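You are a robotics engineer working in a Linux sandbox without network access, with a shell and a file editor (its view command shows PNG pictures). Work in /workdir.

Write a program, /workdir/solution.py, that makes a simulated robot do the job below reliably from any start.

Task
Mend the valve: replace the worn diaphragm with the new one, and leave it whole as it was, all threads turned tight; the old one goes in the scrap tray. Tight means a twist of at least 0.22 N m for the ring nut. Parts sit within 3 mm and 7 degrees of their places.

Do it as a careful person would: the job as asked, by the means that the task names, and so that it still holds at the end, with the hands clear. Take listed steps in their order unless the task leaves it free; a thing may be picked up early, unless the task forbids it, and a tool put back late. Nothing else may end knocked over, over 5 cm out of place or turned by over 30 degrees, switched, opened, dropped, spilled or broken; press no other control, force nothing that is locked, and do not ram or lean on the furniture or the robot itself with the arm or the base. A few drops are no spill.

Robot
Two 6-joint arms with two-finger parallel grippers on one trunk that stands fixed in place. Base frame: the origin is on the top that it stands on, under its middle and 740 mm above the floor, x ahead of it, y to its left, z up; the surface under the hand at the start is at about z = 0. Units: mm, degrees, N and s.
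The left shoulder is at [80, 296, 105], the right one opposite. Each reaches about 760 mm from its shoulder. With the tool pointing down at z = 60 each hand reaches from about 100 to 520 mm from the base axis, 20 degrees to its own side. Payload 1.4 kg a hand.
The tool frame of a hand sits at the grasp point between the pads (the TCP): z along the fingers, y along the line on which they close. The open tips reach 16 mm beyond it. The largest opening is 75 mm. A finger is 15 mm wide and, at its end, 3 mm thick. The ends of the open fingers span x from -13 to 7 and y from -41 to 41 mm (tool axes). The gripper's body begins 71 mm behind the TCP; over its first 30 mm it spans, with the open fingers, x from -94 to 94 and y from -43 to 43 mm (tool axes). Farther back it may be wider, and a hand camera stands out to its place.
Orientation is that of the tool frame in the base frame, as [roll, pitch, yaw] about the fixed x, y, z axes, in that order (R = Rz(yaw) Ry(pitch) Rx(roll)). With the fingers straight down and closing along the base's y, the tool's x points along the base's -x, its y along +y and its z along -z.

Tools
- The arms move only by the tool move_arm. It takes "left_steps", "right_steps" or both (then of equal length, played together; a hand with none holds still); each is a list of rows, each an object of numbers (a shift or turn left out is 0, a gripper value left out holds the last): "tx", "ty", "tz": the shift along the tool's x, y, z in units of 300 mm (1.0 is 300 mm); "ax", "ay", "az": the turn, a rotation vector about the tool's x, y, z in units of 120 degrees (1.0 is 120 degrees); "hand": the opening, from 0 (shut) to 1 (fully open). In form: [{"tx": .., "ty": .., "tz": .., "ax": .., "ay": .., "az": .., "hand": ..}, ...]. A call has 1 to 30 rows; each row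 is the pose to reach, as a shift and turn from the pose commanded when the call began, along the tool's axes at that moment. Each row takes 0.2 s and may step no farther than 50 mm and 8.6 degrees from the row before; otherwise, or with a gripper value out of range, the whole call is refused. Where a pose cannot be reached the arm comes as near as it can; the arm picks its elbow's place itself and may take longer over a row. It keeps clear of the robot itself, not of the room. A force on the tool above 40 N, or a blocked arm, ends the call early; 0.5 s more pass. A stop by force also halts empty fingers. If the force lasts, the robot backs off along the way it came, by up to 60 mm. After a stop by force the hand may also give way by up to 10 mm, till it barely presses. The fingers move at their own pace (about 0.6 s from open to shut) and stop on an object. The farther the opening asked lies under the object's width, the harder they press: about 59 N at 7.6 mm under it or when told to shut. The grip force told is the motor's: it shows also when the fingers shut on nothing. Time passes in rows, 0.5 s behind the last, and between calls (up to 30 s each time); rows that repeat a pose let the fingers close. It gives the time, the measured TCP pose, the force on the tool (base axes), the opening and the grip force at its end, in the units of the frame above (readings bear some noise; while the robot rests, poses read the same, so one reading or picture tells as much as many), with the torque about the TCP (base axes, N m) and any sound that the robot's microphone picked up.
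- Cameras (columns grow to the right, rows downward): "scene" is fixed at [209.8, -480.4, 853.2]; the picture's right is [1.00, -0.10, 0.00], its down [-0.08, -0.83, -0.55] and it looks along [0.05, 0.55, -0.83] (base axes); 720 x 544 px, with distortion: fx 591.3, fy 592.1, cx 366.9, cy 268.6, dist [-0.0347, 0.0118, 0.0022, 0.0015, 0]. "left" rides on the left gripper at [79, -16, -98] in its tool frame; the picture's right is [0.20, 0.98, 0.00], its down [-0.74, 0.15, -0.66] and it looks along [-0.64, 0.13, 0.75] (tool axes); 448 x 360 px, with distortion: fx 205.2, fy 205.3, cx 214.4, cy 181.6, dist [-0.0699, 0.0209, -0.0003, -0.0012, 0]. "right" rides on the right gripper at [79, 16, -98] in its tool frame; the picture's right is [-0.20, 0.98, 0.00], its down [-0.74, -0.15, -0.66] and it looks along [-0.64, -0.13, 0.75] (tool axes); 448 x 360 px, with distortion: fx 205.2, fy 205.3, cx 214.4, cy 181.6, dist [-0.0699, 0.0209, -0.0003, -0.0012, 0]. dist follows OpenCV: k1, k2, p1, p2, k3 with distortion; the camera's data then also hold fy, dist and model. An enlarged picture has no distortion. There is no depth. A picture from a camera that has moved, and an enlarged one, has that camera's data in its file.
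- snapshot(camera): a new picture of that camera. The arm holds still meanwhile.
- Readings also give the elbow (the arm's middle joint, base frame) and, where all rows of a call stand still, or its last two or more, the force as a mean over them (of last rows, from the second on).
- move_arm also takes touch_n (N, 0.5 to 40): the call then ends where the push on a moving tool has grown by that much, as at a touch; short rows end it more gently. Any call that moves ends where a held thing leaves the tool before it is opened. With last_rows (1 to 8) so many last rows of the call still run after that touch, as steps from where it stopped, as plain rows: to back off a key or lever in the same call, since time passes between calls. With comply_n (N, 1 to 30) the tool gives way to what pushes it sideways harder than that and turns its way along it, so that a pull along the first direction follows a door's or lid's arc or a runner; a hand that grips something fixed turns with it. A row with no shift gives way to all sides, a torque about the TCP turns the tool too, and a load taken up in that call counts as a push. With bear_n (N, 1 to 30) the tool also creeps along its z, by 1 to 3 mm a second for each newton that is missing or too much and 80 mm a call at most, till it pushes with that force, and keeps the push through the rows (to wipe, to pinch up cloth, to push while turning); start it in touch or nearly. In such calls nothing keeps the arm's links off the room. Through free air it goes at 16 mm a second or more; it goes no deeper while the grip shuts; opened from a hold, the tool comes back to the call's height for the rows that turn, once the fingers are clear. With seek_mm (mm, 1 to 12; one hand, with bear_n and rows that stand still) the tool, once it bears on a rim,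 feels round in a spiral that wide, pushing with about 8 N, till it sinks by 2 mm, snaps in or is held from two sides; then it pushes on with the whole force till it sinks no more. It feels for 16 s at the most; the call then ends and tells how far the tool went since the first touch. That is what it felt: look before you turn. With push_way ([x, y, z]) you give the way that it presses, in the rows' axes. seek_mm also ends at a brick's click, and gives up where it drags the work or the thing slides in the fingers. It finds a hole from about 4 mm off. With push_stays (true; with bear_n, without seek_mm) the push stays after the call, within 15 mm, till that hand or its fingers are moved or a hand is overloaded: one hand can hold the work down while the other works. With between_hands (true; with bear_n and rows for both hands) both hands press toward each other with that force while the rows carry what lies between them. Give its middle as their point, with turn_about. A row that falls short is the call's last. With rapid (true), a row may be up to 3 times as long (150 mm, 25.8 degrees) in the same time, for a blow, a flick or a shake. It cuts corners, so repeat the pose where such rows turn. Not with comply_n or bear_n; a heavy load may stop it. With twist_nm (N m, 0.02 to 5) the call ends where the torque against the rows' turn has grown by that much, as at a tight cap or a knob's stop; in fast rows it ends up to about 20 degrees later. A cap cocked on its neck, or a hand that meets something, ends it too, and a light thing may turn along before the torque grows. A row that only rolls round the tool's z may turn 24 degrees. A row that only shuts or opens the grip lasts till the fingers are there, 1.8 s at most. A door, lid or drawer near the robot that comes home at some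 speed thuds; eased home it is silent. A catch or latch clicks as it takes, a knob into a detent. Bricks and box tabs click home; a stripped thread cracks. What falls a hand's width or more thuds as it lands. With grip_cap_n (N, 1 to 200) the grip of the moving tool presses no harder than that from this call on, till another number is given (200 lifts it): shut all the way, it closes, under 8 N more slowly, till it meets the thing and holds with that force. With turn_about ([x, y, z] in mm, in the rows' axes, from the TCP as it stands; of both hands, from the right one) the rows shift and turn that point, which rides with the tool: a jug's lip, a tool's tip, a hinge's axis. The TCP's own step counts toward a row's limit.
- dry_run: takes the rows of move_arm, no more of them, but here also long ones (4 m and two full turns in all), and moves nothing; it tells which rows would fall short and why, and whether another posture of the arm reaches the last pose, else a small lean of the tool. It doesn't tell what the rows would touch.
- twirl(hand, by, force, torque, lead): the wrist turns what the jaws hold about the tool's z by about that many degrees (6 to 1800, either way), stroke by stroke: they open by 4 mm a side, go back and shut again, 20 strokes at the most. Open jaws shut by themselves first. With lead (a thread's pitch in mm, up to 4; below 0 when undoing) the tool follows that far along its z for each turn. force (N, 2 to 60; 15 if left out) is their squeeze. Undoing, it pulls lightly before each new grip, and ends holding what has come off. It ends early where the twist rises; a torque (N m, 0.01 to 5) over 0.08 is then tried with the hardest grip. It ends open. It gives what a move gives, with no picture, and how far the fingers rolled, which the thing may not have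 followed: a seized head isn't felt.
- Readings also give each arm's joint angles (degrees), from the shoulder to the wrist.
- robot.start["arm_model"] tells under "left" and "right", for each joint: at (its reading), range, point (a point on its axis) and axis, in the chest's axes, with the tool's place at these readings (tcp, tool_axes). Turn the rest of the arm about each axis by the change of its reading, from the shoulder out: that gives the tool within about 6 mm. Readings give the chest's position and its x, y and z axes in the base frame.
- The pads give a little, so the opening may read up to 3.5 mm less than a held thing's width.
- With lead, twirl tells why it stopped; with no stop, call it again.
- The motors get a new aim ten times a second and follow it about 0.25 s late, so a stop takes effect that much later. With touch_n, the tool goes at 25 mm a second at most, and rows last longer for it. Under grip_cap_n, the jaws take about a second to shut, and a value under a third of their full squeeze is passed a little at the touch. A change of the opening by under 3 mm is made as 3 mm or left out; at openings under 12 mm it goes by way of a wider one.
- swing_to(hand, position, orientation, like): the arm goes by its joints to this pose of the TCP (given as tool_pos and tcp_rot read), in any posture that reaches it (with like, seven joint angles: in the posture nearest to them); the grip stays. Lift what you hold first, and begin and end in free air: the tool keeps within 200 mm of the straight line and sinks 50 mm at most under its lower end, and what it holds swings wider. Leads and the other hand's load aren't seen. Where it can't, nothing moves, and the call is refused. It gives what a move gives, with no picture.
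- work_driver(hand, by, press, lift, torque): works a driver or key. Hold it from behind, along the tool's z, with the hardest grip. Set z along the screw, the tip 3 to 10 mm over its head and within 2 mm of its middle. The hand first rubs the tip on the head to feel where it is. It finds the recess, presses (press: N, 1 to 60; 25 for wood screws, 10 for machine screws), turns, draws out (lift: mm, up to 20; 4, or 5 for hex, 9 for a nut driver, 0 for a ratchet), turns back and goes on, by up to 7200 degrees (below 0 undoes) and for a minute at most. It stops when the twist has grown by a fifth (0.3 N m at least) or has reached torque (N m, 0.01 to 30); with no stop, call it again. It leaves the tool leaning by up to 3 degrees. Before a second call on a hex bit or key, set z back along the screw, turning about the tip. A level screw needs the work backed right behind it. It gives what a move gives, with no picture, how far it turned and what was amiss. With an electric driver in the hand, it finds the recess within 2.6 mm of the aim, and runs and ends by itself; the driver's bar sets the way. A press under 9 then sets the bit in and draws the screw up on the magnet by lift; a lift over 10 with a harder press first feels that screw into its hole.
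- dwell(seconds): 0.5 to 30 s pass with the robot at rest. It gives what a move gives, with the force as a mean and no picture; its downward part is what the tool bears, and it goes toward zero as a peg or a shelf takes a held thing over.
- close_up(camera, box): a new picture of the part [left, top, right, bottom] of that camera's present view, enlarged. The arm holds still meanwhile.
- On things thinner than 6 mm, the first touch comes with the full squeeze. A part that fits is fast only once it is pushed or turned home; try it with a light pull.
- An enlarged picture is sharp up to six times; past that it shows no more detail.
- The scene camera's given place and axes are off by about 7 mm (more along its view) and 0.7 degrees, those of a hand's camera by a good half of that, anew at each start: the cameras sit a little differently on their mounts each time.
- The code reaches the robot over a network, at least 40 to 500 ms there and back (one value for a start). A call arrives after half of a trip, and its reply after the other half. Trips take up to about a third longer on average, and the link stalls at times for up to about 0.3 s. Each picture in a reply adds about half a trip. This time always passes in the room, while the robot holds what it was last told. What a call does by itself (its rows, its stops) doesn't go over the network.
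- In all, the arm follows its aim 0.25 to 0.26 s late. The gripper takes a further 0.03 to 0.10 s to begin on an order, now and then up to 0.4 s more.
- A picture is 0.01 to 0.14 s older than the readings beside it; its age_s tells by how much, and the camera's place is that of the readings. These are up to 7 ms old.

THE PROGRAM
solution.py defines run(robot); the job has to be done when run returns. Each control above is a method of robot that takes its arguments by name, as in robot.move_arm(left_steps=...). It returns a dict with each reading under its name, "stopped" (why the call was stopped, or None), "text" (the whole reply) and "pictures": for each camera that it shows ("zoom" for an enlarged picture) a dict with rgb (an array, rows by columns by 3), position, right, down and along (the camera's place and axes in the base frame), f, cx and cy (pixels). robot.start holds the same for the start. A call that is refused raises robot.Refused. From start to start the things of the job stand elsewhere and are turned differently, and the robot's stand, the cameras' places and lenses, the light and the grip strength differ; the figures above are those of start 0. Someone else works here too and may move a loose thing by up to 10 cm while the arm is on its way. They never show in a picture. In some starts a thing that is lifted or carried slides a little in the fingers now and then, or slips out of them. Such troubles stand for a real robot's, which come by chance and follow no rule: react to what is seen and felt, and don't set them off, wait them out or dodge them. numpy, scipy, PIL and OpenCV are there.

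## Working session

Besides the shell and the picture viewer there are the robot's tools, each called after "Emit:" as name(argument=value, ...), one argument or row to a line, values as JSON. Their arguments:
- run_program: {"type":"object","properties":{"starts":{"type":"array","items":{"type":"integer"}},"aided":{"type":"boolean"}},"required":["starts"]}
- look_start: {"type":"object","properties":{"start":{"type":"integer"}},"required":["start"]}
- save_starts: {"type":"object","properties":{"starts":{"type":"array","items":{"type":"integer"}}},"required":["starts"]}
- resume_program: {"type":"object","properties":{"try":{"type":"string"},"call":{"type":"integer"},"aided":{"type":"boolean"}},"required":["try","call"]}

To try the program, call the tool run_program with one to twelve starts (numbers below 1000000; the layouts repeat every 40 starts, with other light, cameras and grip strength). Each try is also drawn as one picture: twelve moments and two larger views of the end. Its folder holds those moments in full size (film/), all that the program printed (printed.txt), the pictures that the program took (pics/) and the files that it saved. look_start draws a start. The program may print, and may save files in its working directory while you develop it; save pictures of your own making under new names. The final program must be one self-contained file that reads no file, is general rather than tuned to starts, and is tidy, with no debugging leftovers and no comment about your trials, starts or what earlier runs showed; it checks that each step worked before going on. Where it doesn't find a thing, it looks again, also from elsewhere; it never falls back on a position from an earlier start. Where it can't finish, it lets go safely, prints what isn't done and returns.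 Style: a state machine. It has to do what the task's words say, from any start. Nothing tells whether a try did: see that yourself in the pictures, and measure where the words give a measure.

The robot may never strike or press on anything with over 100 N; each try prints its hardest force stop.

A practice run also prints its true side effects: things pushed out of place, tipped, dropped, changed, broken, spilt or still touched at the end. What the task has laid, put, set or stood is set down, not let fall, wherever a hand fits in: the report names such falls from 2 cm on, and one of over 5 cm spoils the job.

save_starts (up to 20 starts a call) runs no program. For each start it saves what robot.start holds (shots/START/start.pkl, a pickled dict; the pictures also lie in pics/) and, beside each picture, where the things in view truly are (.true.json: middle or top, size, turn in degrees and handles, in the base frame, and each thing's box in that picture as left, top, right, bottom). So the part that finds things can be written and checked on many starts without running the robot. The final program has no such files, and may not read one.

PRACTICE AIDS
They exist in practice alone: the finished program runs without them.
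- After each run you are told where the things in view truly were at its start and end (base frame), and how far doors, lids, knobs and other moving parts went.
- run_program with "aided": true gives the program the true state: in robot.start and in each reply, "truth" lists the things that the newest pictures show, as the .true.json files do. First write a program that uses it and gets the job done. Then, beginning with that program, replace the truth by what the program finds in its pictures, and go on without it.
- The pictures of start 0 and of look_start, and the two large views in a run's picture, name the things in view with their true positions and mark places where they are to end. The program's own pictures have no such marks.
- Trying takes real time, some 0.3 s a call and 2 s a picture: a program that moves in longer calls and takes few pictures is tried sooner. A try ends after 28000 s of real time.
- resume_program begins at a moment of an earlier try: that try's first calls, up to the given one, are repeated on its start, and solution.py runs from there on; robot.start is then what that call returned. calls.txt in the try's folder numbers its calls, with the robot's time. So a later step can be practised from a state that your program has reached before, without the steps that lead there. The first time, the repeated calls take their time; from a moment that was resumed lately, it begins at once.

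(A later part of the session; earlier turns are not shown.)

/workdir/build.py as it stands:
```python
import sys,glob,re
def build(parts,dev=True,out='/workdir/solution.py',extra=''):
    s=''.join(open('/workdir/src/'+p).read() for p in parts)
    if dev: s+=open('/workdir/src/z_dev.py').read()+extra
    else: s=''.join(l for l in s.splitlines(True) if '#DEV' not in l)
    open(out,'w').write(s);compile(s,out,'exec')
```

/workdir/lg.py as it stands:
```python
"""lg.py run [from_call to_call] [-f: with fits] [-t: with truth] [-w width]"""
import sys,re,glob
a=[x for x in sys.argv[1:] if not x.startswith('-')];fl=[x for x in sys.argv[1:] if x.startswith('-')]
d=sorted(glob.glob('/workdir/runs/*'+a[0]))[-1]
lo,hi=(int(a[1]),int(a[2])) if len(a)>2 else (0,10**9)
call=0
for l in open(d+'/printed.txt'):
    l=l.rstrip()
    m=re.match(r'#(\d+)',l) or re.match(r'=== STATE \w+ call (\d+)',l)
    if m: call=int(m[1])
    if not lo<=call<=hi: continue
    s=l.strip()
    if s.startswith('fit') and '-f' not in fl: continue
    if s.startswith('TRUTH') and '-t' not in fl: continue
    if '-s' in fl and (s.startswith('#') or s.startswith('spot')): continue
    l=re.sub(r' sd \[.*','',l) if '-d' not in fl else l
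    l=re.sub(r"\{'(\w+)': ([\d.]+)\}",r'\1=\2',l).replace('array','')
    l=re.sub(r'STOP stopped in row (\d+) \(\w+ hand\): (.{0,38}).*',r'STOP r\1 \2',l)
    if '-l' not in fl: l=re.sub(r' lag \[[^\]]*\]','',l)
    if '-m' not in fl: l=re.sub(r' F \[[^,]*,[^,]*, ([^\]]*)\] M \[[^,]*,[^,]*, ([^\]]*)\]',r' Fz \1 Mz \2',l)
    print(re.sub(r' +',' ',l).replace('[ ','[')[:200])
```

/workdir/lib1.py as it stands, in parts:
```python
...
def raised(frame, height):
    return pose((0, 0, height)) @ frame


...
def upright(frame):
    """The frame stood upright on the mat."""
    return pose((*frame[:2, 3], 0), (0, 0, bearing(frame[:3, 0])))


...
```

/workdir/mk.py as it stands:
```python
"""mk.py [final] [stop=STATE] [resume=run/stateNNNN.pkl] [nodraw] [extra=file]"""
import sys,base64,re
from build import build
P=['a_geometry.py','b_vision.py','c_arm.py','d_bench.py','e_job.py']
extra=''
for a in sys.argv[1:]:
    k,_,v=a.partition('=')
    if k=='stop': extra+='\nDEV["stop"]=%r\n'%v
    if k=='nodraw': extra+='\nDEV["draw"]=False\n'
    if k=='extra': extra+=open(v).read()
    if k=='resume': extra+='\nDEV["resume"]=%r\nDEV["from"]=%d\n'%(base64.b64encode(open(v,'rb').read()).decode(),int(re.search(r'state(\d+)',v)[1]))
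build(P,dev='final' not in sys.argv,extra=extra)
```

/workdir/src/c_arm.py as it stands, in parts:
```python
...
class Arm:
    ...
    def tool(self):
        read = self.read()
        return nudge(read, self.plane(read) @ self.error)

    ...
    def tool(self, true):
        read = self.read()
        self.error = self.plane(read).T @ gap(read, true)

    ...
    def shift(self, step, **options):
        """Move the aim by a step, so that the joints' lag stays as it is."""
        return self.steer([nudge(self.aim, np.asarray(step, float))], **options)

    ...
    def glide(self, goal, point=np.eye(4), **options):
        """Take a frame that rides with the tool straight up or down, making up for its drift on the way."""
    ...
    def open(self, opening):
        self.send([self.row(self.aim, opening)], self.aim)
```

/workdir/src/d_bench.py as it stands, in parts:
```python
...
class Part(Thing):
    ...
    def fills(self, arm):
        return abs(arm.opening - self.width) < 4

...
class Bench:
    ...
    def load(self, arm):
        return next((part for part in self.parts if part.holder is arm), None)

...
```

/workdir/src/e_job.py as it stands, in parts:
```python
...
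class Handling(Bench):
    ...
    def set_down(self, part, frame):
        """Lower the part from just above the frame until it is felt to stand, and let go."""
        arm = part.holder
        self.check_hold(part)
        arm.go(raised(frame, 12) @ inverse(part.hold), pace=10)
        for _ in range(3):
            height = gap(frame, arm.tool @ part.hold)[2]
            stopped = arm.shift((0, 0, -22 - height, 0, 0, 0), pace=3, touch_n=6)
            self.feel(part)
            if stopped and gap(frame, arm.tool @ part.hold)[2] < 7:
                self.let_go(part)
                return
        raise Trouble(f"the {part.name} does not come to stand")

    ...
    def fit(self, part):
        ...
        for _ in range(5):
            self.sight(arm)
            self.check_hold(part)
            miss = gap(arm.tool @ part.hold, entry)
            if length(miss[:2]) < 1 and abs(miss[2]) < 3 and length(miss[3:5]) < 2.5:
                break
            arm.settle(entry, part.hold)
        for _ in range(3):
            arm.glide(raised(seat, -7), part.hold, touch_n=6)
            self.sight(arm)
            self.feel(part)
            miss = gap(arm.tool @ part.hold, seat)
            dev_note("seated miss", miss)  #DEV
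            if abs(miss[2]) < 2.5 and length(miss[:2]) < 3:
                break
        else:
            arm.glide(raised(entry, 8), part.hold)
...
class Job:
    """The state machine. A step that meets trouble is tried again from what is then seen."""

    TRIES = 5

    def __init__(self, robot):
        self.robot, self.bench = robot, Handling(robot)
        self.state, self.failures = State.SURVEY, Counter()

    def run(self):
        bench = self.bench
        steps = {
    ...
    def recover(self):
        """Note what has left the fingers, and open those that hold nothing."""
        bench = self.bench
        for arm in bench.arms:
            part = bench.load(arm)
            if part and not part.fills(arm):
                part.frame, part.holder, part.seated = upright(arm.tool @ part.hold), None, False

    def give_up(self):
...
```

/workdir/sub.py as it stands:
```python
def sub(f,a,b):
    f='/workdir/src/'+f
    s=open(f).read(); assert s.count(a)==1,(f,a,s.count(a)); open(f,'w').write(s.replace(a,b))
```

```bash
cd /workdir; for r in 022_start8 022_start4; do python3 lg.py $r -s | grep -v "note hold" | cut -c1-130 | sed 's/error.*//'; done
```

```text
=== STATE SURVEY call 0 real -0 
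 note calibrate [0.93 0.58 0.93 0.46 0.94] [-3.16 -0.32 5.93 -0.05 0. 0.07]
 note calibrate [0.98 0.48 0.98 0.51 0.98] [-5.81 5.14 7.97 0.1 -0. -0.09]
Done: things found
=== STATE UNDO_NUT call 29 real 71 
 things [('valve body', ([308., 5., 0.]), -1), ('scrap tray', ([240., -165., 0.]), 8), ('new diaphragm', ([187., 86., 1.]), 0)]
 note nut [307.23 4.56 63.23] 0.427984563800403
 note rise 0.7999999999999972
 note rise 0.0
 note rise 1.1000000000000085
 note rise 10.5
Done: ring nut undone
=== STATE LIFT_CYLINDER call 101 real 265 
Done: air cylinder taken off
=== STATE LIFT_PISTON call 121 real 317 
Done: piston and spring taken out
=== STATE SCRAP_DIAPHRAGM call 137 real 357 
Done: worn diaphragm in the scrap tray
=== STATE FIT_DIAPHRAGM call 155 real 389 
 note seated miss [-0.23 -0.47 -3.92 -0.09 0.7 -0.32]
 note seated miss [-0.58 -0.73 0.4 -0.04 0.62 -0.24]
 note released [0.93 1.15 -1.05 -0.5 0.48 -0. ]
Done: new diaphragm fitted
=== STATE FIT_PISTON call 182 real 435 
 note seated miss [-0.08 -0.38 -0.1 -0.11 0.35 0.11]
 note released [-0.06 0.15 0.32 -0.1 -0.03 0. ]
Done: piston and spring fitted
=== STATE FIT_CYLINDER call 211 real 499 
 note seated miss [-0.6 -0.28 -55.44 1.04 -0.35 0.14]
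 note seated miss [0.01 0.24 -48.21 1.33 -0.61 0.18]
 note seated miss [0.53 0.92 -46.13 1.46 -0.72 0.2 ]
Trouble: the air cylinder does not go home
=== STATE FIT_CYLINDER call 240 real 570 
 note seated miss [-0.1 0.87 -0.47 0.43 -0.3 0.12]
 note released [-0.67 -0.3 -0.12 0.62 0.61 0. ]
Done: air cylinder fitted
=== STATE TIGHTEN_NUT call 256 real 605 
 note nut [306.86 4.69 69.35] 0.5211619820873168
 note nut [306.93 4.69 63.64] 0.3770678798728795
Done: ring nut tight
=== STATE WITHDRAW call 313 real 766 
Done: hands clear
=== STATE SURVEY call 0 real -0 
 note calibrate [0.98 0.97 0.6 0.98 0.55] [5.13 4.69 -2.88 0.04 0.02 -0.02]
 note calibrate [0.98 0.97 0.54 0.97 0.56] [1.2 -1.39 -3.73 0.03 0.01 -0.01]
Done: things found
=== STATE UNDO_NUT call 31 real 79 
 things [('valve body', ([308., 191., 0.]), 1), ('scrap tray', ([365., -142., 3.]), 91), ('new diaphragm', ([369., 61., -2.]), 0)]
 note nut [307.93 191.47 63.74] 0.1290922069772173
 note rise 0.29999999999999716
 note rise 0.7000000000000028
 note rise 0.5999999999999943
 note rise 1.0
 note rise 6.3999999999999915
Done: ring nut undone
=== STATE LIFT_CYLINDER call 103 real 245 
Done: air cylinder taken off
=== STATE LIFT_PISTON call 122 real 289 
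Done: piston and spring taken out
=== STATE SCRAP_DIAPHRAGM call 139 real 323 
Done: worn diaphragm in the scrap tray
=== STATE FIT_DIAPHRAGM call 158 real 357 
 note seated miss [-0.87 0.39 0.18 -0.05 0.09 0.16]
 note released [0.74 -0.36 -0.67 0.12 0.98 -0. ]
Done: new diaphragm fitted
=== STATE FIT_PISTON call 182 real 389 
 note seated miss [0.65 0.56 -0.37 0.46 0.29 0.37]
 note released [-1.09 -0.43 0.35 0.04 0.1 -0. ]
Done: piston and spring fitted
=== STATE FIT_CYLINDER call 213 real 445 
 note seated miss [-0.1 0.77 -0.53 0.13 0.74 0.21]
 note released [-0.58 0.23 0.04 0.88 0.4 -0. ]
Done: air cylinder fitted
=== STATE TIGHTEN_NUT call 240 real 497 
 note nut [308.12 191.44 69.41] 0.3169494096689889
 note nut [307.87 191.5 63.4 ] 0.2998401101632715
Done: ring nut tight
=== STATE WITHDRAW call 303 real 670 
Done: hands clear
```

View /workdir/runs/022_start4/film.png

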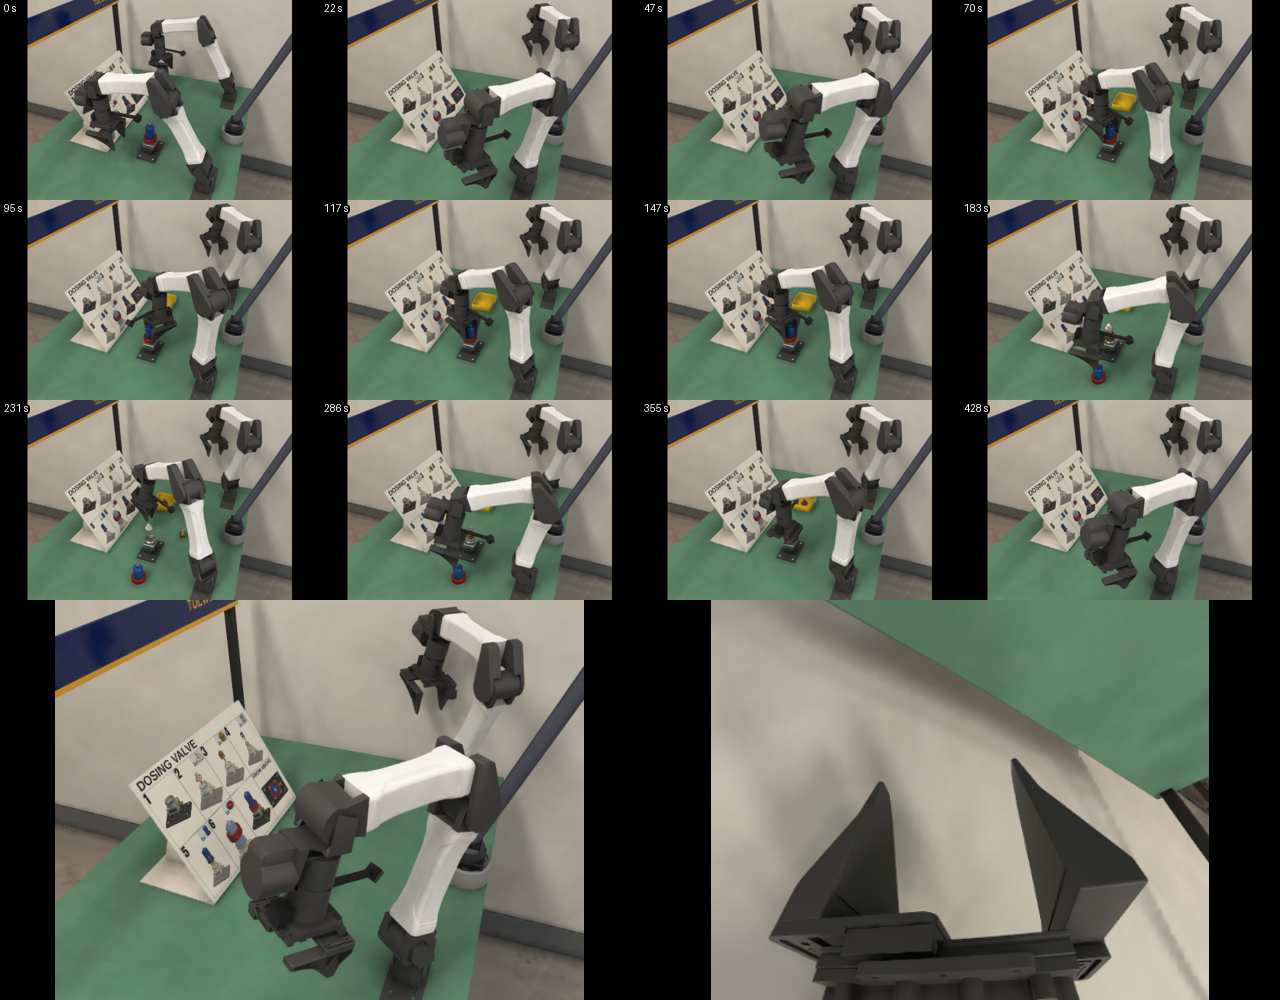

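```bash
cd /workdir && python3 lg.py 022_start8 216 252 -t -m -f | grep -v "fit .* measure" | cut -c1-170
```

```text
#217 [348] r shift<pick<fetch n3 touch_n=15: at [160.6 -22.6 41.1] F [2.5, 1.0, 1.9] M [-0.07, 0.05, 0.02] w 66.5 g 0.1
#218 [349] r settle<pick<fetch n1 : at [158.7 -22. 40.4] F [0.8, 1.4, 1.5] M [-0.01, 0.02, 0.02] w 66.5 g 0.2
 TRUTH air cylinder ([169.0, -26.0, 37.0], 0) -73.0
#219 [351] r grip<pick<fetch n1 grip_cap_n=25: at [158. -21.8 39.8] F [0.6, 0.4, 1.1] M [-0.01, 0.03, 0.0] w 36.2 g 22.6
 TRUTH air cylinder ([166.0, -31.0, 59.0], 1) -72.0
 TRUTH ring nut ([166.0, -30.0, 24.0], 1) 18.0
#220 [353] r shift<pick<fetch n4 : at [155.3 -26.4 61.8] F [1.1, 0.1, -3.6] M [0.07, -0.04, 0.07] w 36.2 g 22.4
 TRUTH air cylinder ([166.0, -30.0, 59.0], 1) -72.0
 fit 86 check_hold n 164 inl 0.66 x [1.58 -0.1 0.38 -0.01 -1.95 0. ]
 fit 87 check_hold n 162 inl 0.77 x [1.86 -0.04 -0.08 -0.27 -2.22 0. ]
 fit 88 check_hold n 160 inl 0.78 x [1.69 -0.01 0.02 -0.41 -2.79 -0. ]
 note hold [0.35 0.66 0.77 0.74] [2.64 -0.13 -0.06 -0.27 -2.22 0. ]
 TRUTH air cylinder ([308.0, 4.0, 193.0], 1) -91.0
 TRUTH ring nut ([308.0, 4.0, 158.0], 1) -1.0
#222 [357] r go<cross<travel n11 : at [302.9 3.5 194.6] F [-4.7, -5.7, -7.1] M [0.03, -0.07, 0.0] w 36.2 g 22.6
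 TRUTH air cylinder ([308.0, 3.0, 182.0], 3) -91.0
 TRUTH ring nut ([307.0, 2.0, 147.0], 3) -1.0
#223 [358] r go<cross<travel n1 : at [302.1 2.3 184.1] F [2.2, 3.1, 2.3] M [-0.05, 0.02, 0.03] w 36.2 g 22.4
 TRUTH ring nut ([308.0, 3.0, 147.0], 3) -1.0
 TRUTH ring nut ([308.0, 2.0, 147.0], 3) -1.0
 fit 90 check_hold n 163 inl 0.70 x [-0.03 0.01 -0.03 -0.05 -0.2 0. ]
 fit 91 check_hold n 164 inl 0.70 x [-0.1 0.02 0.02 -0.08 -0.4 0. ]
 fit 92 check_hold n 162 inl 0.73 x [-0.17 0.04 0.06 -0.15 -0.63 0. ]
 note hold [0.69 0.71 0.7 0.7 ] [0.04 -0.01 -0.03 -0.05 -0.2 0. ]
 TRUTH air cylinder ([312.0, -1.0, 169.0], 3) -91.0
 TRUTH ring nut ([312.0, -1.0, 134.0], 3) -2.0
#226 [361] r settle<fit<<lambda> n3 : at [306.6 -0.2 171.5] F [3.3, 4.3, 1.8] M [-0.07, 0.03, -0.04] w 36.2 g 22.8
 TRUTH air cylinder ([311.0, 1.0, 179.0], 3) -92.0
 TRUTH ring nut ([310.0, 0.0, 144.0], 3) -2.0
#227 [362] r settle<fit<<lambda> n4 : at [304.9 1. 181.4] F [2.1, 4.0, 2.6] M [-0.07, 0.05, -0.04] w 36.2 g 22.2
 TRUTH air cylinder ([311.0, 0.0, 172.0], 3) -92.0
 TRUTH ring nut ([310.0, -1.0, 137.0], 3) -2.0
#228 [364] r settle<fit<<lambda> n3 : at [304.8 0.3 174.3] F [1.2, 2.0, 0.9] M [-0.06, 0.02, -0.01] w 36.2 g 22.1
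 TRUTH air cylinder ([311.0, 0.0, 175.0], 3) -92.0
 TRUTH ring nut ([310.0, -1.0, 140.0], 3) -2.0
#229 [365] r settle<fit<<lambda> n3 : at [305. 0.6 177.1] F [3.3, 4.2, 2.3] M [-0.01, 0.0, -0.04] w 36.2 g 22.5
 fit 94 check_hold n 162 inl 0.73 x [-0.07 0.03 0. -0.07 -0.15 0. ]
 fit 95 check_hold n 162 inl 0.72 x [-0.13 0.04 0.05 -0.08 -0.32 0. ]
 fit 96 check_hold n 159 inl 0.74 x [-0.14 0.05 0.05 -0.1 -0.35 0. ]
 note hold [0.67 0.7 0.69 0.69] [-0.02 0.01 0. -0.07 -0.15 0. ]
 TRUTH air cylinder ([312.0, 0.0, 162.0], 3) -92.0
 TRUTH ring nut ([311.0, 0.0, 127.0], 3) -2.0
#232 [368] r shift<glide<fit n5 touch_n=6: at [305. 1.2 164.1] F [1.6, 3.0, 0.9] M [-0.02, 0.03, -0.08] w 36.2 g 22.1 STOP r4 the force on the tool changed by as mu
 note seated miss [-0.6 -0.28 -55.44 1.04 -0.35 0.14]
 TRUTH air cylinder ([311.0, 0.0, 155.0], 3) -92.0
 TRUTH ring nut ([310.0, -1.0, 120.0], 3) -2.0
#234 [370] r shift<glide<fit n6 touch_n=6: at [304.9 1.2 157.6] F [2.7, 3.4, 1.3] M [-0.07, 0.0, -0.05] w 36.2 g 22.5 STOP r2 the force on the tool changed by as mu
 note seated miss [0.01 0.24 -48.21 1.33 -0.61 0.18]
 TRUTH air cylinder ([311.0, -1.0, 153.0], 4) -92.0
 TRUTH ring nut ([310.0, -1.0, 118.0], 4) -2.0
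#236 [372] r shift<glide<fit n5 touch_n=6: at [304. 0.9 154.9] F [-0.7, -0.8, -1.8] M [0.01, -0.02, 0.0] w 36.2 g 22.5 STOP r2 the force on the tool changed by as mu
 note seated miss [0.53 0.92 -46.13 1.46 -0.72 0.2 ]
 TRUTH air cylinder ([312.0, 0.0, 168.0], 3) -92.0
 TRUTH ring nut ([311.0, 0.0, 133.0], 3) -2.0
#238 [374] r shift<glide<fit n4 : at [305.3 1.2 170.5] F [-4.9, -4.2, -5.5] M [0.05, -0.06, 0.01] w 36.2 g 22.7
 TRUTH air cylinder ([311.0, 0.0, 182.0], 3) -92.0
 TRUTH ring nut ([311.0, -1.0, 147.0], 3) -2.0
#239 [376] r shift<glide<fit n4 : at [304.4 1.7 183.8] F [-3.9, -3.6, -4.5] M [0.04, -0.01, -0.01] w 36.2 g 22.1
Trouble: the air cylinder does not go home
 TRUTH ring nut ([311.0, 0.0, 147.0], 3) -2.0
=== STATE FIT_CYLINDER call 240 real 570 error [('right', ([0.6, -2.8, -6. , -2.3, 4. , 0.1])), ('left', ([-0. , -0. , 2. , 2.6, -3.2, 0. ]))]
 TRUTH air cylinder ([312.0, 1.0, 191.0], 3) -92.0
 TRUTH ring nut ([311.0, 0.0, 156.0], 3) -2.0
#241 [377] r go<cross<travel n2 : at [305.2 1.6 192.9] F [-1.5, -2.4, -3.2] M [0.05, -0.02, 0.04] w 36.2 g 22.5
 TRUTH air cylinder ([312.0, 1.0, 180.0], 4) -92.0
 TRUTH ring nut ([311.0, 0.0, 145.0], 4) -2.0
#242 [378] r go<cross<travel n1 : at [304.8 2.1 182.9] F [6.1, 6.8, 4.1] M [-0.07, 0.04, 0.08] w 36.2 g 21.8
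 TRUTH air cylinder ([312.0, 1.0, 179.0], 4) -92.0
 TRUTH ring nut ([311.0, 0.0, 144.0], 4) -2.0
 fit 101 check_hold n 162 inl 0.74 x [0.03 -0.01 0.01 -0.02 -0.1 0. ]
 fit 102 check_hold n 162 inl 0.75 x [0.01 -0.01 0.02 -0.02 -0.15 0. ]
 fit 103 check_hold n 162 inl 0.75 x [-0.02 -0. 0.04 -0.04 -0.23 0. ]
 note hold [0.74 0.75 0.74 0.75] [0.06 -0.02 0.04 -0.04 -0.23 0. ]
 TRUTH air cylinder ([311.0, 1.0, 173.0], 4) -92.0
 TRUTH ring nut ([311.0, -1.0, 138.0], 4) -2.0
#245 [381] r settle<fit<<lambda> n3 : at [305.6 1. 175.2] F [3.5, 4.0, 2.5] M [-0.08, 0.03, -0.01] w 36.2 g 22.4
 fit 105 check_hold n 161 inl 0.73 x [-0.02 0.01 0.01 -0.01 0.04 0. ]
 fit 106 check_hold n 161 inl 0.74 x [-0.03 0.01 0.01 -0.01 0.04 0. ]
 fit 107 check_hold n 160 inl 0.74 x [-0.03 0.01 0.01 -0.01 0.03 0. ]
 note hold [0.73 0.73 0.73 0.72] [0. 0. -0. 0. 0. 0.]
 TRUTH air cylinder ([311.0, 0.0, 155.0], 4) -92.0
 TRUTH ring nut ([310.0, -1.0, 120.0], 4) -2.0
#248 [385] r shift<glide<fit n5 touch_n=6: at [305. 1.3 157.2] F [2.6, 3.8, 1.7] M [-0.02, 0.03, -0.03] w 36.2 g 22.4
 TRUTH air cylinder ([312.0, 1.0, 137.0], 4) -92.0
 TRUTH ring nut ([311.0, 0.0, 102.0], 4) -2.0
#249 [386] r shift<glide<fit n5 touch_n=6: at [305.4 2. 139.2] F [4.8, 6.0, 2.8] M [-0.08, 0.05, 0.04] w 36.2 g 22.7
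 TRUTH return spring ([309.0, 0.0, 112.0], 0) -89.0
 TRUTH air cylinder ([311.0, 0.0, 120.0], 4) -92.0
 TRUTH ring nut ([310.0, -1.0, 85.0], 4) -2.0
#250 [388] r shift<glide<fit n5 touch_n=6: at [304.8 1.1 122.1] F [3.2, 4.0, 0.2] M [-0.04, 0.03, -0.02] w 36.2 g 22.6
 TRUTH air cylinder ([311.0, 0.0, 107.0], 1) -92.0
 TRUTH ring nut ([310.0, 0.0, 78.0], 0) -1.0
#251 [390] r shift<glide<fit n5 touch_n=6: at [303.9 1.3 109.1] F [-0.1, -0.6, 0.4] M [0.01, -0.01, -0.01] w 36.0 g 21.7 STOP r5 the force on the tool changed by as mu
 note seated miss [-0.1 0.87 -0.47 0.43 -0.3 0.12]
 TRUTH air cylinder ([310.0, -1.0, 107.0], 0) -92.0
```

```bash
cd /workdir && cat > ed2.py <<'E'
from sub import sub
sub('e_job.py','''            arm.glide(raised(seat, -7), part.hold, touch_n=6)''','''            arm.glide(raised(seat, -7), part.hold, touch_n=12)''')
sub('e_job.py','''pace=3, touch_n=6)''','''pace=3, touch_n=9)''')
sub('e_job.py','''            if part and not part.fills(arm):
                part.frame, part.holder, part.seated = upright(arm.tool @ part.hold), None, False
''','''            if part and (part.seated or not part.fills(arm)):
                part.frame, part.holder = part.frame if part.seated else upright(arm.tool @ part.hold), None
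            if not bench.load(arm) and arm.tool[2, 3] < 150:
                arm.open(max(arm.opening, 66))
                arm.shift((0, 0, min(70, 160 - arm.tool[2, 3]), 0, 0, 0), pace=10)
''')
sub('e_job.py','    TRIES = 5','    TRIES = 3')
E
python3 ed2.py && python3 mk.py
```

```text
(no output)
```

Emit:
run_program(
  starts=[100,101,102,103,104,105,106,107,108,109,110,111],
  aided=true,
)

```text
start 100: the program ran to its end; ended at 545 s after 296 calls; force stops 0; side effects: none; picture: runs/023_start100/film.png
truly, at the start (base frame, mm): new diaphragm middle [336.0, 57.0, 13.0], turned 48.0 degrees; air cylinder middle [310.0, 200.0, 107.0], turned -90.0 degrees; ring nut middle [310.0, 200.0, 72.0], turned -90.0 degrees; scrap tray top [370.0, -130.0, 4.0], turned -90.0 degrees; scrap tray middle [370.0, -130.0, 16.0], turned -90.0 degrees; leaflet middle [598.0, 80.0, 133.0], turned -92.0 degrees
truly, at the end (base frame, mm): air cylinder middle [310.0, 200.0, 107.0], turned -90.0 degrees; ring nut middle [310.0, 200.0, 72.0], turned -67.0 degrees; worn diaphragm middle [376.0, -141.0, 17.0], turned -123.0 degrees; scrap tray top [372.0, -133.0, 4.0], turned -90.0 degrees; scrap tray middle [372.0, -133.0, 16.0], turned -90.0 degrees
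w the measured one 
#282 [522] l open<release<grip n1 : at [311.8 196.8  83.1] lag [-2.1 -0.1  0.4  0.   0.  -2.2] F [-3.5, 1.8, -1.1] M [0.02, -0.06, -0.07] w 72.0 g 0.0  
#283 [524] l roll<release<grip n5 : at [311.4 195.8  83.7] lag [-1.7  0.9 -0.2 -0.1 -0.1 -1.1] F [-1.6, 0.7, -0.7] M [0.03, -0.06, -0.11] w 72.0 g 0.1  
#284 [525] l settle<grip<pull_up n1 : at [311.6 195.8  83.6] lag [-3.1  1.4 -0.8 -0.1  0.1 -1. ] F [0.6, -0.4, 1.8] M [-0.02, 0.01, -0.04] w 72.0 g 0.1  
#285 [526] l settle<grip<pull_up n1 : at [309.9 196.2  82.3] lag [-2.4  1.4  0.  -0.2 -0.2 -1. ] F [3.2, -1.3, 0.8] M [0.05, -0.04, -0.03] w 72.0 g 0.0  
#286 [528] l grip<grip<pull_up n1 {'grip_cap_n': 32}: at [308.8 198.4  81.1] lag [-1.3 -0.8  1.2 -0.6 -0.4 -1. ] F [1.6, -2.0, -0.1] M [0.41, -0.01, -0.1] w 53.6 g 32.9  
#287 [530] l roll<pull_up<tighten n1 : at [308.8 198.4  81.1] lag [-1.3 -0.8  1.2 -0.5 -0.3 -2.6] F [1.2, 0.3, 0.7] M [0.15, 0.03, 0.1] w 53.6 g 33.2  
#288 [531] l roll<pull_up<tighten n1 : at [308.2 197.4  81. ] lag [-0.7  0.2  1.3 -0.2 -0.2 -2.7] F [-2.6, -0.1, -0.3] M [0.31, -0.05, 0.31] w 53.6 g 32.6  
#289 [532] l roll<pull_up<tighten n1 : at [308.  197.3  81. ] lag [-0.5  0.3  1.3  0.  -0.1 -2.2] F [-3.5, -0.8, -0.2] M [0.51, 0.06, 0.55] w 53.6 g 32.3  
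#290 [534] l open<release<where n1 : at [308.4 197.9  81.2] lag [-0.9 -0.3  1.1  0.   0.2  2. ] F [-0.5, 0.8, -1.0] M [0.06, -0.01, 0.09] w 71.6 g 0.1  
#291 [535] l roll<release<where n1 : at [307.6 199.4  81.5] lag [-0.1 -1.8  0.8  0.1  0.   1.1] F [0.9, 0.9, -0.9] M [0.02, 0.0, 0.06] w 71.6 g 0.0  
     fit 98 measure  n 303 inl 0.93 x [-0.49  0.04  0.18 -0.04  0.02 -0.05] sd [0.14 0.14 0.24 0.19 0.26 0.11]
     fit 99 measure  n 144 inl 0.85 x [-0.1   0.19 -3.05  0.09  0.14 -0.  ] sd [0.19 0.09 0.34 0.95 1.37 0.01]
     note nut [310.53 197.66  62.95] 0.16684239361850878
#294 [538] l roll<release<straddled n1 : at [308.2 199.1  81.3] lag [-0.2 -1.6  0.8  0.1  0.1  1.3] F [-0.8, 0.2, -0.3] M [0.05, -0.01, 0.05] w 71.6 g 0.1  
#295 [540] l go<straddled<__exit__ n9 : at [311.6 197.9 180. ] lag [-1.  -0.5  4.   0.1 -0.4  1.4] F [1.0, -0.4, -0.7] M [0.02, -0.01, -0.01] w 71.6 g 0.0  
Done: ring nut tight
=== STATE WITHDRAW call 295 real 848 error [('left', array([ 1.3, -1.2,  0.9, -0.1, -0.1,  0.3])), ('right', array([0., 0., 0., 0., 0., 0.]))]
#296 [544] l go<cross<go_home n15 : at [174.  457.6 186. ] lag [-5.  -1.9  4.   0.5  0.3  1.6] F [-0.1, -2.2, -4.3] M [0.08, 0.05, 0.02] w 71.6 g 0.0  
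Done: hands clear

start 101: the program ran to its end; ended at 234 s after 156 calls; force stops 0; side effects: none; picture: runs/023_start101/film.png
truly, at the start (base frame, mm): new diaphragm middle [147.0, -239.0, 13.0], turned 122.0 degrees; air cylinder middle [210.0, -100.0, 107.0], turned -90.0 degrees; ring nut middle [210.0, -100.0, 72.0], turned -90.0 degrees; scrap tray top [270.0, -430.0, 4.0], turned -90.0 degrees; scrap tray middle [270.0, -430.0, 16.0], turned -90.0 degrees; leaflet middle [499.0, -102.0, 133.0], turned -107.0 degrees
truly, at the end (base frame, mm): new diaphragm middle [147.0, -239.0, 13.0], turned 122.0 degrees; air cylinder middle [211.0, -99.0, 107.0], turned -95.0 degrees; ring nut middle [210.0, -100.0, 78.0], turned -6.0 degrees; leaflet middle [499.0, -102.0, 133.0], turned -107.0 degrees; scrap tray middle [270.0, -430.0, 16.0], turned -90.0 degrees
 0.1  
#145 [217] r go<cross<travel n3 : at [ 208.7 -101.9  179. ] lag [-0.2  0.4  5.   1.6 -1.2 -0.1] F [-0.9, -0.4, -2.9] M [0.03, -0.02, 0.02] w 66.0 g 0.1  
     fit 58 measure  n 272 inl 0.78 x [ 0.46 -0.37  0.39 -0.21  0.22  0.1 ] sd [0.28 0.24 0.45 0.38 0.51 0.16]
#147 [221] r go<pick<fetch n12 {'touch_n': 15}: at [ 208.6 -100.7  123.9] lag [-0.1 -0.9 -1.9  0.5 -0.3  0.2] F [1.5, 2.7, 1.7] M [0.0, 0.03, -0.02] w 66.0 g 0.0  
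     fit 59 measure  n 304 inl 0.80 x [-0.52 -0.28 -0.22  0.05 -0.12 -0.19] sd [0.19 0.17 0.33 0.29 0.36 0.13]
#149 [223] r shift<pick<fetch n3 {'touch_n': 15}: at [ 207.8 -101.8  110.1] lag [ 0.5 -0.6 -2.   0.5 -0.3  0.2] F [2.0, 3.0, 1.8] M [-0.05, 0.03, 0.0] w 66.0 g 0.1  
        TRUTH air cylinder ([211.0, -100.0, 107.0], 0) -95.0
#150 [225] r grip<pick<fetch n1 {'grip_cap_n': 25}: at [ 208.  -101.3  110.2] lag [ 0.3 -1.1 -2.1  0.2 -0.2  0.2] F [0.8, 1.6, 1.3] M [-0.03, 0.04, -0.02] w 36.0 g 24.5  
        TRUTH air cylinder ([210.0, -101.0, 113.0], 0) -95.0
#151 [227] r shift<glide<pick n5 {'touch_n': 20}: at [ 207.5 -103.3  116.7] lag [ 1.2  0.6 10.2  0.7 -0.7  0.3] F [-1.9, -1.3, -10.5] M [0.09, -0.16, -0.04] w 36.0 g 24.1  
#152 [229] r shift<glide<pick n6 {'touch_n': 20}: at [ 207.3 -103.9  121.1] lag [ 1.4  2.1 21.4  3.4 -2.8  0.3] F [-0.6, -1.9, -23.7] M [-0.04, 0.02, -0.04] w 36.0 g 24.5  
        TRUTH air cylinder ([211.0, -99.0, 112.0], 0) -95.0
#153 [231] r shift<glide<pick n9 {'touch_n': 20}: at [ 208.  -101.6  132.7] lag [ 1.6  1.1 23.5  1.6 -1.2 -0.1] F [1.0, 1.0, -1.1] M [0.05, -0.03, 0.02] w 36.0 g 25.0 STOP stopped in row 7 (right hand): the force on the tool changed by as much as was asked; the commanded pose now lies on the row's line, as far along as the tool got 
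Trouble: the right arm was stopped: stopped in row 7 (right hand): the force on the tool changed by as much as was asked; the commanded pose now lies on the row's line, as far along as the tool got
        TRUTH air cylinder ([211.0, -99.0, 107.0], 0) -95.0
#155 [233] r open<recover n1 : at [ 208.  -101.7  132.8] lag [ 0.2  0.2  2.9  0.8 -0.6 -0.1] F [1.0, 1.3, 1.0] M [0.02, -0.03, 0.01] w 66.0 g 0.1  
#156 [234] r shift<recover n3 : at [ 206.8 -103.5  159. ] lag [ 1.4  2.   3.9  0.8 -0.6 -0.1] F [-1.7, -2.4, -2.3] M [0.01, -0.03, -0.01] w 66.0 g 0.0  
Not done: air cylinder taken off; piston and spring taken out; worn diaphragm in the scrap tray; new diaphragm fitted; piston and spring fitted; air cylinder fitted; ring nut tight; hands clear

start 102: the program ran to its end; ended at 477 s after 298 calls; force stops 0; side effects: none; picture: runs/023_start102/film.png
truly, at the start (base frame, mm): new diaphragm middle [180.0, -134.0, 13.0], turned -149.0 degrees; air cylinder middle [310.0, 100.0, 107.0], turned -90.0 degrees; ring nut middle [310.0, 100.0, 72.0], turned -90.0 degrees; scrap tray middle [336.0, -95.0, 16.0], turned 88.0 degrees; leaflet middle [598.0, 87.0, 133.0], turned -89.0 degrees
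truly, at the end (base frame, mm): air cylinder middle [310.0, 100.0, 107.0], turned -91.0 degrees; ring nut middle [310.0, 100.0, 72.0], turned -61.0 degrees; scrap tray middle [336.0, -95.0, 16.0], turned 88.0 degrees
[458] l grip<grip<pull_up n1 {'grip_cap_n': 32}: at [309.5 103.9  81.7] lag [ 0.5  2.4  1.6  0.5 -0.3 -1. ] F [-0.6, -1.4, -0.6] M [0.05, -0.04, -0.03] w 53.5 g 30.9  
#285 [459] l roll<pull_up<tighten n1 : at [309.7 103.6  81.7] lag [ 0.3  2.7  1.6  0.3 -0.3 -2.7] F [0.4, -2.7, -0.9] M [0.33, 0.08, 0.22] w 53.5 g 30.1  
#286 [460] l roll<pull_up<tighten n1 : at [309.4 103.5  81.7] lag [ 0.6  2.7  1.5  0.1 -0.1 -2.1] F [0.8, -2.6, -0.5] M [0.37, -0.03, 0.34] w 53.5 g 30.0  
#287 [461] l roll<pull_up<tighten n1 : at [309.8 103.2  81.4] lag [ 0.2  2.8  1.8  0.2  0.1 -0.8] F [0.4, -3.8, 0.7] M [0.44, -0.07, 0.28] w 53.5 g 28.9  
#288 [462] l roll<pull_up<tighten n1 : at [309.8 103.2  81.5] lag [ 0.2  2.5  1.5  0.4  0.1 -1.6] F [1.9, -4.4, 0.4] M [0.45, -0.07, 0.43] w 53.3 g 29.2  
#289 [463] l roll<pull_up<tighten n1 : at [309.3 103.6  81.6] lag [ 0.7  2.1  1.4  0.1 -0.1 -1. ] F [-1.1, -2.4, -0.9] M [0.27, 0.01, 0.45] w 53.3 g 28.4  
#290 [464] l roll<pull_up<tighten n1 : at [308.9 103.5  81.6] lag [ 1.1  2.2  1.4  0.1 -0.2 -1.2] F [-3.2, -0.9, 0.2] M [0.47, -0.07, 0.45] w 53.3 g 28.6  
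#291 [465] l roll<pull_up<tighten n1 : at [308.4 103.5  81.7] lag [ 1.6  2.2  1.3 -0.  -0.1 -1.3] F [-5.4, 0.6, 0.1] M [0.41, 0.09, 0.54] w 53.3 g 28.8  
#292 [466] l open<release<where n1 : at [308.5 107.6  81.9] lag [ 1.5 -1.9  1.1 -0.2 -0.3  2.3] F [-1.0, 0.8, -0.4] M [-0.03, 0.05, 0.07] w 72.2 g 0.1  
#293 [467] l roll<release<where n1 : at [308.3 109.4  82. ] lag [ 1.7 -3.7  1.  -0.6 -0.   1.1] F [-1.6, 2.3, -3.7] M [-0.1, 0.03, 0.06] w 72.2 g 0.2  
     fit 101 measure  n 279 inl 0.87 x [-1.57 -1.18  0.89  0.03  0.   -0.25] sd [0.19 0.17 0.27 0.27 0.34 0.12]
     fit 102 measure  n 145 inl 0.90 x [-0.24  0.01 -3.08  0.15  0.1   0.  ] sd [0.18 0.08 0.36 0.84 1.2  0.01]
     note nut [309.78 104.24  62.92] 0.18044492230220263
#296 [469] l roll<release<straddled n1 : at [309.8 110.2  80.9] lag [ 1.3 -2.2  0.9 -0.3 -0.   1.4] F [0.1, -0.3, 0.1] M [-0.04, 0.06, 0.01] w 72.2 g 0.0  
#297 [472] l go<straddled<__exit__ n9 : at [309.  106.4 179.2] lag [ 1.  -2.3  4.8 -0.8 -0.8  1.4] F [0.4, 1.2, -3.6] M [-0.04, -0.03, -0.03] w 72.2 g 0.0  
Done: ring nut tight
=== STATE WITHDRAW call 297 real 772 error [('left', array([ 1.2, -3.4, -1.6,  2.3, -4.2, -0.6])), ('right', array([-0. ,  0. ,  2.7, -2.2, -2.8, -0. ]))]
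#298 [477] l go<cross<go_home n22 : at [172.5 456.4 189.2] lag [-3.4 -0.7  0.8 -0.1  0.4  0.6] F [0.5, -3.6, -4.0] M [-0.03, 0.02, 0.03] w 72.2 g 0.0  
Done: hands clear

start 103: the program ran to its end; ended at 413 s after 300 calls; force stops 0; side effects: none; picture: runs/023_start103/film.png
truly, at the start (base frame, mm): new diaphragm middle [395.0, -407.0, 13.0], turned -4.0 degrees; air cylinder middle [310.0, -200.0, 107.0], turned -90.0 degrees; ring nut middle [310.0, -200.0, 72.0], turned -90.0 degrees; scrap tray top [263.0, -414.0, 4.0], turned 120.0 degrees; leaflet middle [601.0, -254.0, 133.0], turned -90.0 degrees; scrap tray middle [263.0, -414.0, 16.0], turned 120.0 degrees
truly, at the end (base frame, mm): air cylinder middle [310.0, -201.0, 107.0], turned -84.0 degrees; ring nut middle [310.0, -200.0, 72.0], turned -55.0 degrees; worn diaphragm middle [264.0, -417.0, 17.0], turned -141.0 degrees; scrap tray top [263.0, -414.0, 4.0], turned 120.0 degrees; scrap tray middle [263.0, -414.0, 16.0], turned 120.0 degrees
t [ 305.4 -190.1   80.7] lag [ 0.7  1.7  0.5  0.1  0.1 -0.9] F [-1.3, -0.5, 0.2] M [0.0, -0.01, -0.08] w 72.2 g 0.1  
#287 [399] r settle<grip<pull_up n1 : at [ 307.1 -191.5   82.4] lag [ 2.9  0.5  1.1  0.2  0.  -1.2] F [-5.0, -0.9, -2.0] M [0.0, -0.04, -0.05] w 72.2 g 0.1  
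#288 [399] r settle<grip<pull_up n1 : at [ 308.9 -192.    83. ] lag [ 3.2 -0.1  1.   0.1  0.1 -1.1] F [-5.3, -1.9, -2.5] M [0.02, -0.01, -0.09] w 72.2 g 0.1  
#289 [401] r grip<grip<pull_up n1 {'grip_cap_n': 32}: at [ 309.6 -192.9   83. ] lag [ 2.1  0.8  0.9  0.2  0.1 -1.2] F [-2.1, -1.0, 0.5] M [0.07, 0.0, 0.04] w 53.6 g 28.9  
#290 [402] r roll<pull_up<tighten n1 : at [ 309.4 -193.3   83.1] lag [ 2.3  1.2  0.8  0.2  0.  -2.8] F [-2.8, -0.8, 0.4] M [0.01, -0.16, 0.26] w 53.6 g 29.1  
#291 [402] r roll<pull_up<tighten n1 : at [ 309.4 -193.3   83. ] lag [ 2.3  1.2  0.9  0.1 -0.2 -2.3] F [-6.3, -3.3, 0.4] M [0.13, -0.01, 0.43] w 53.6 g 28.8  
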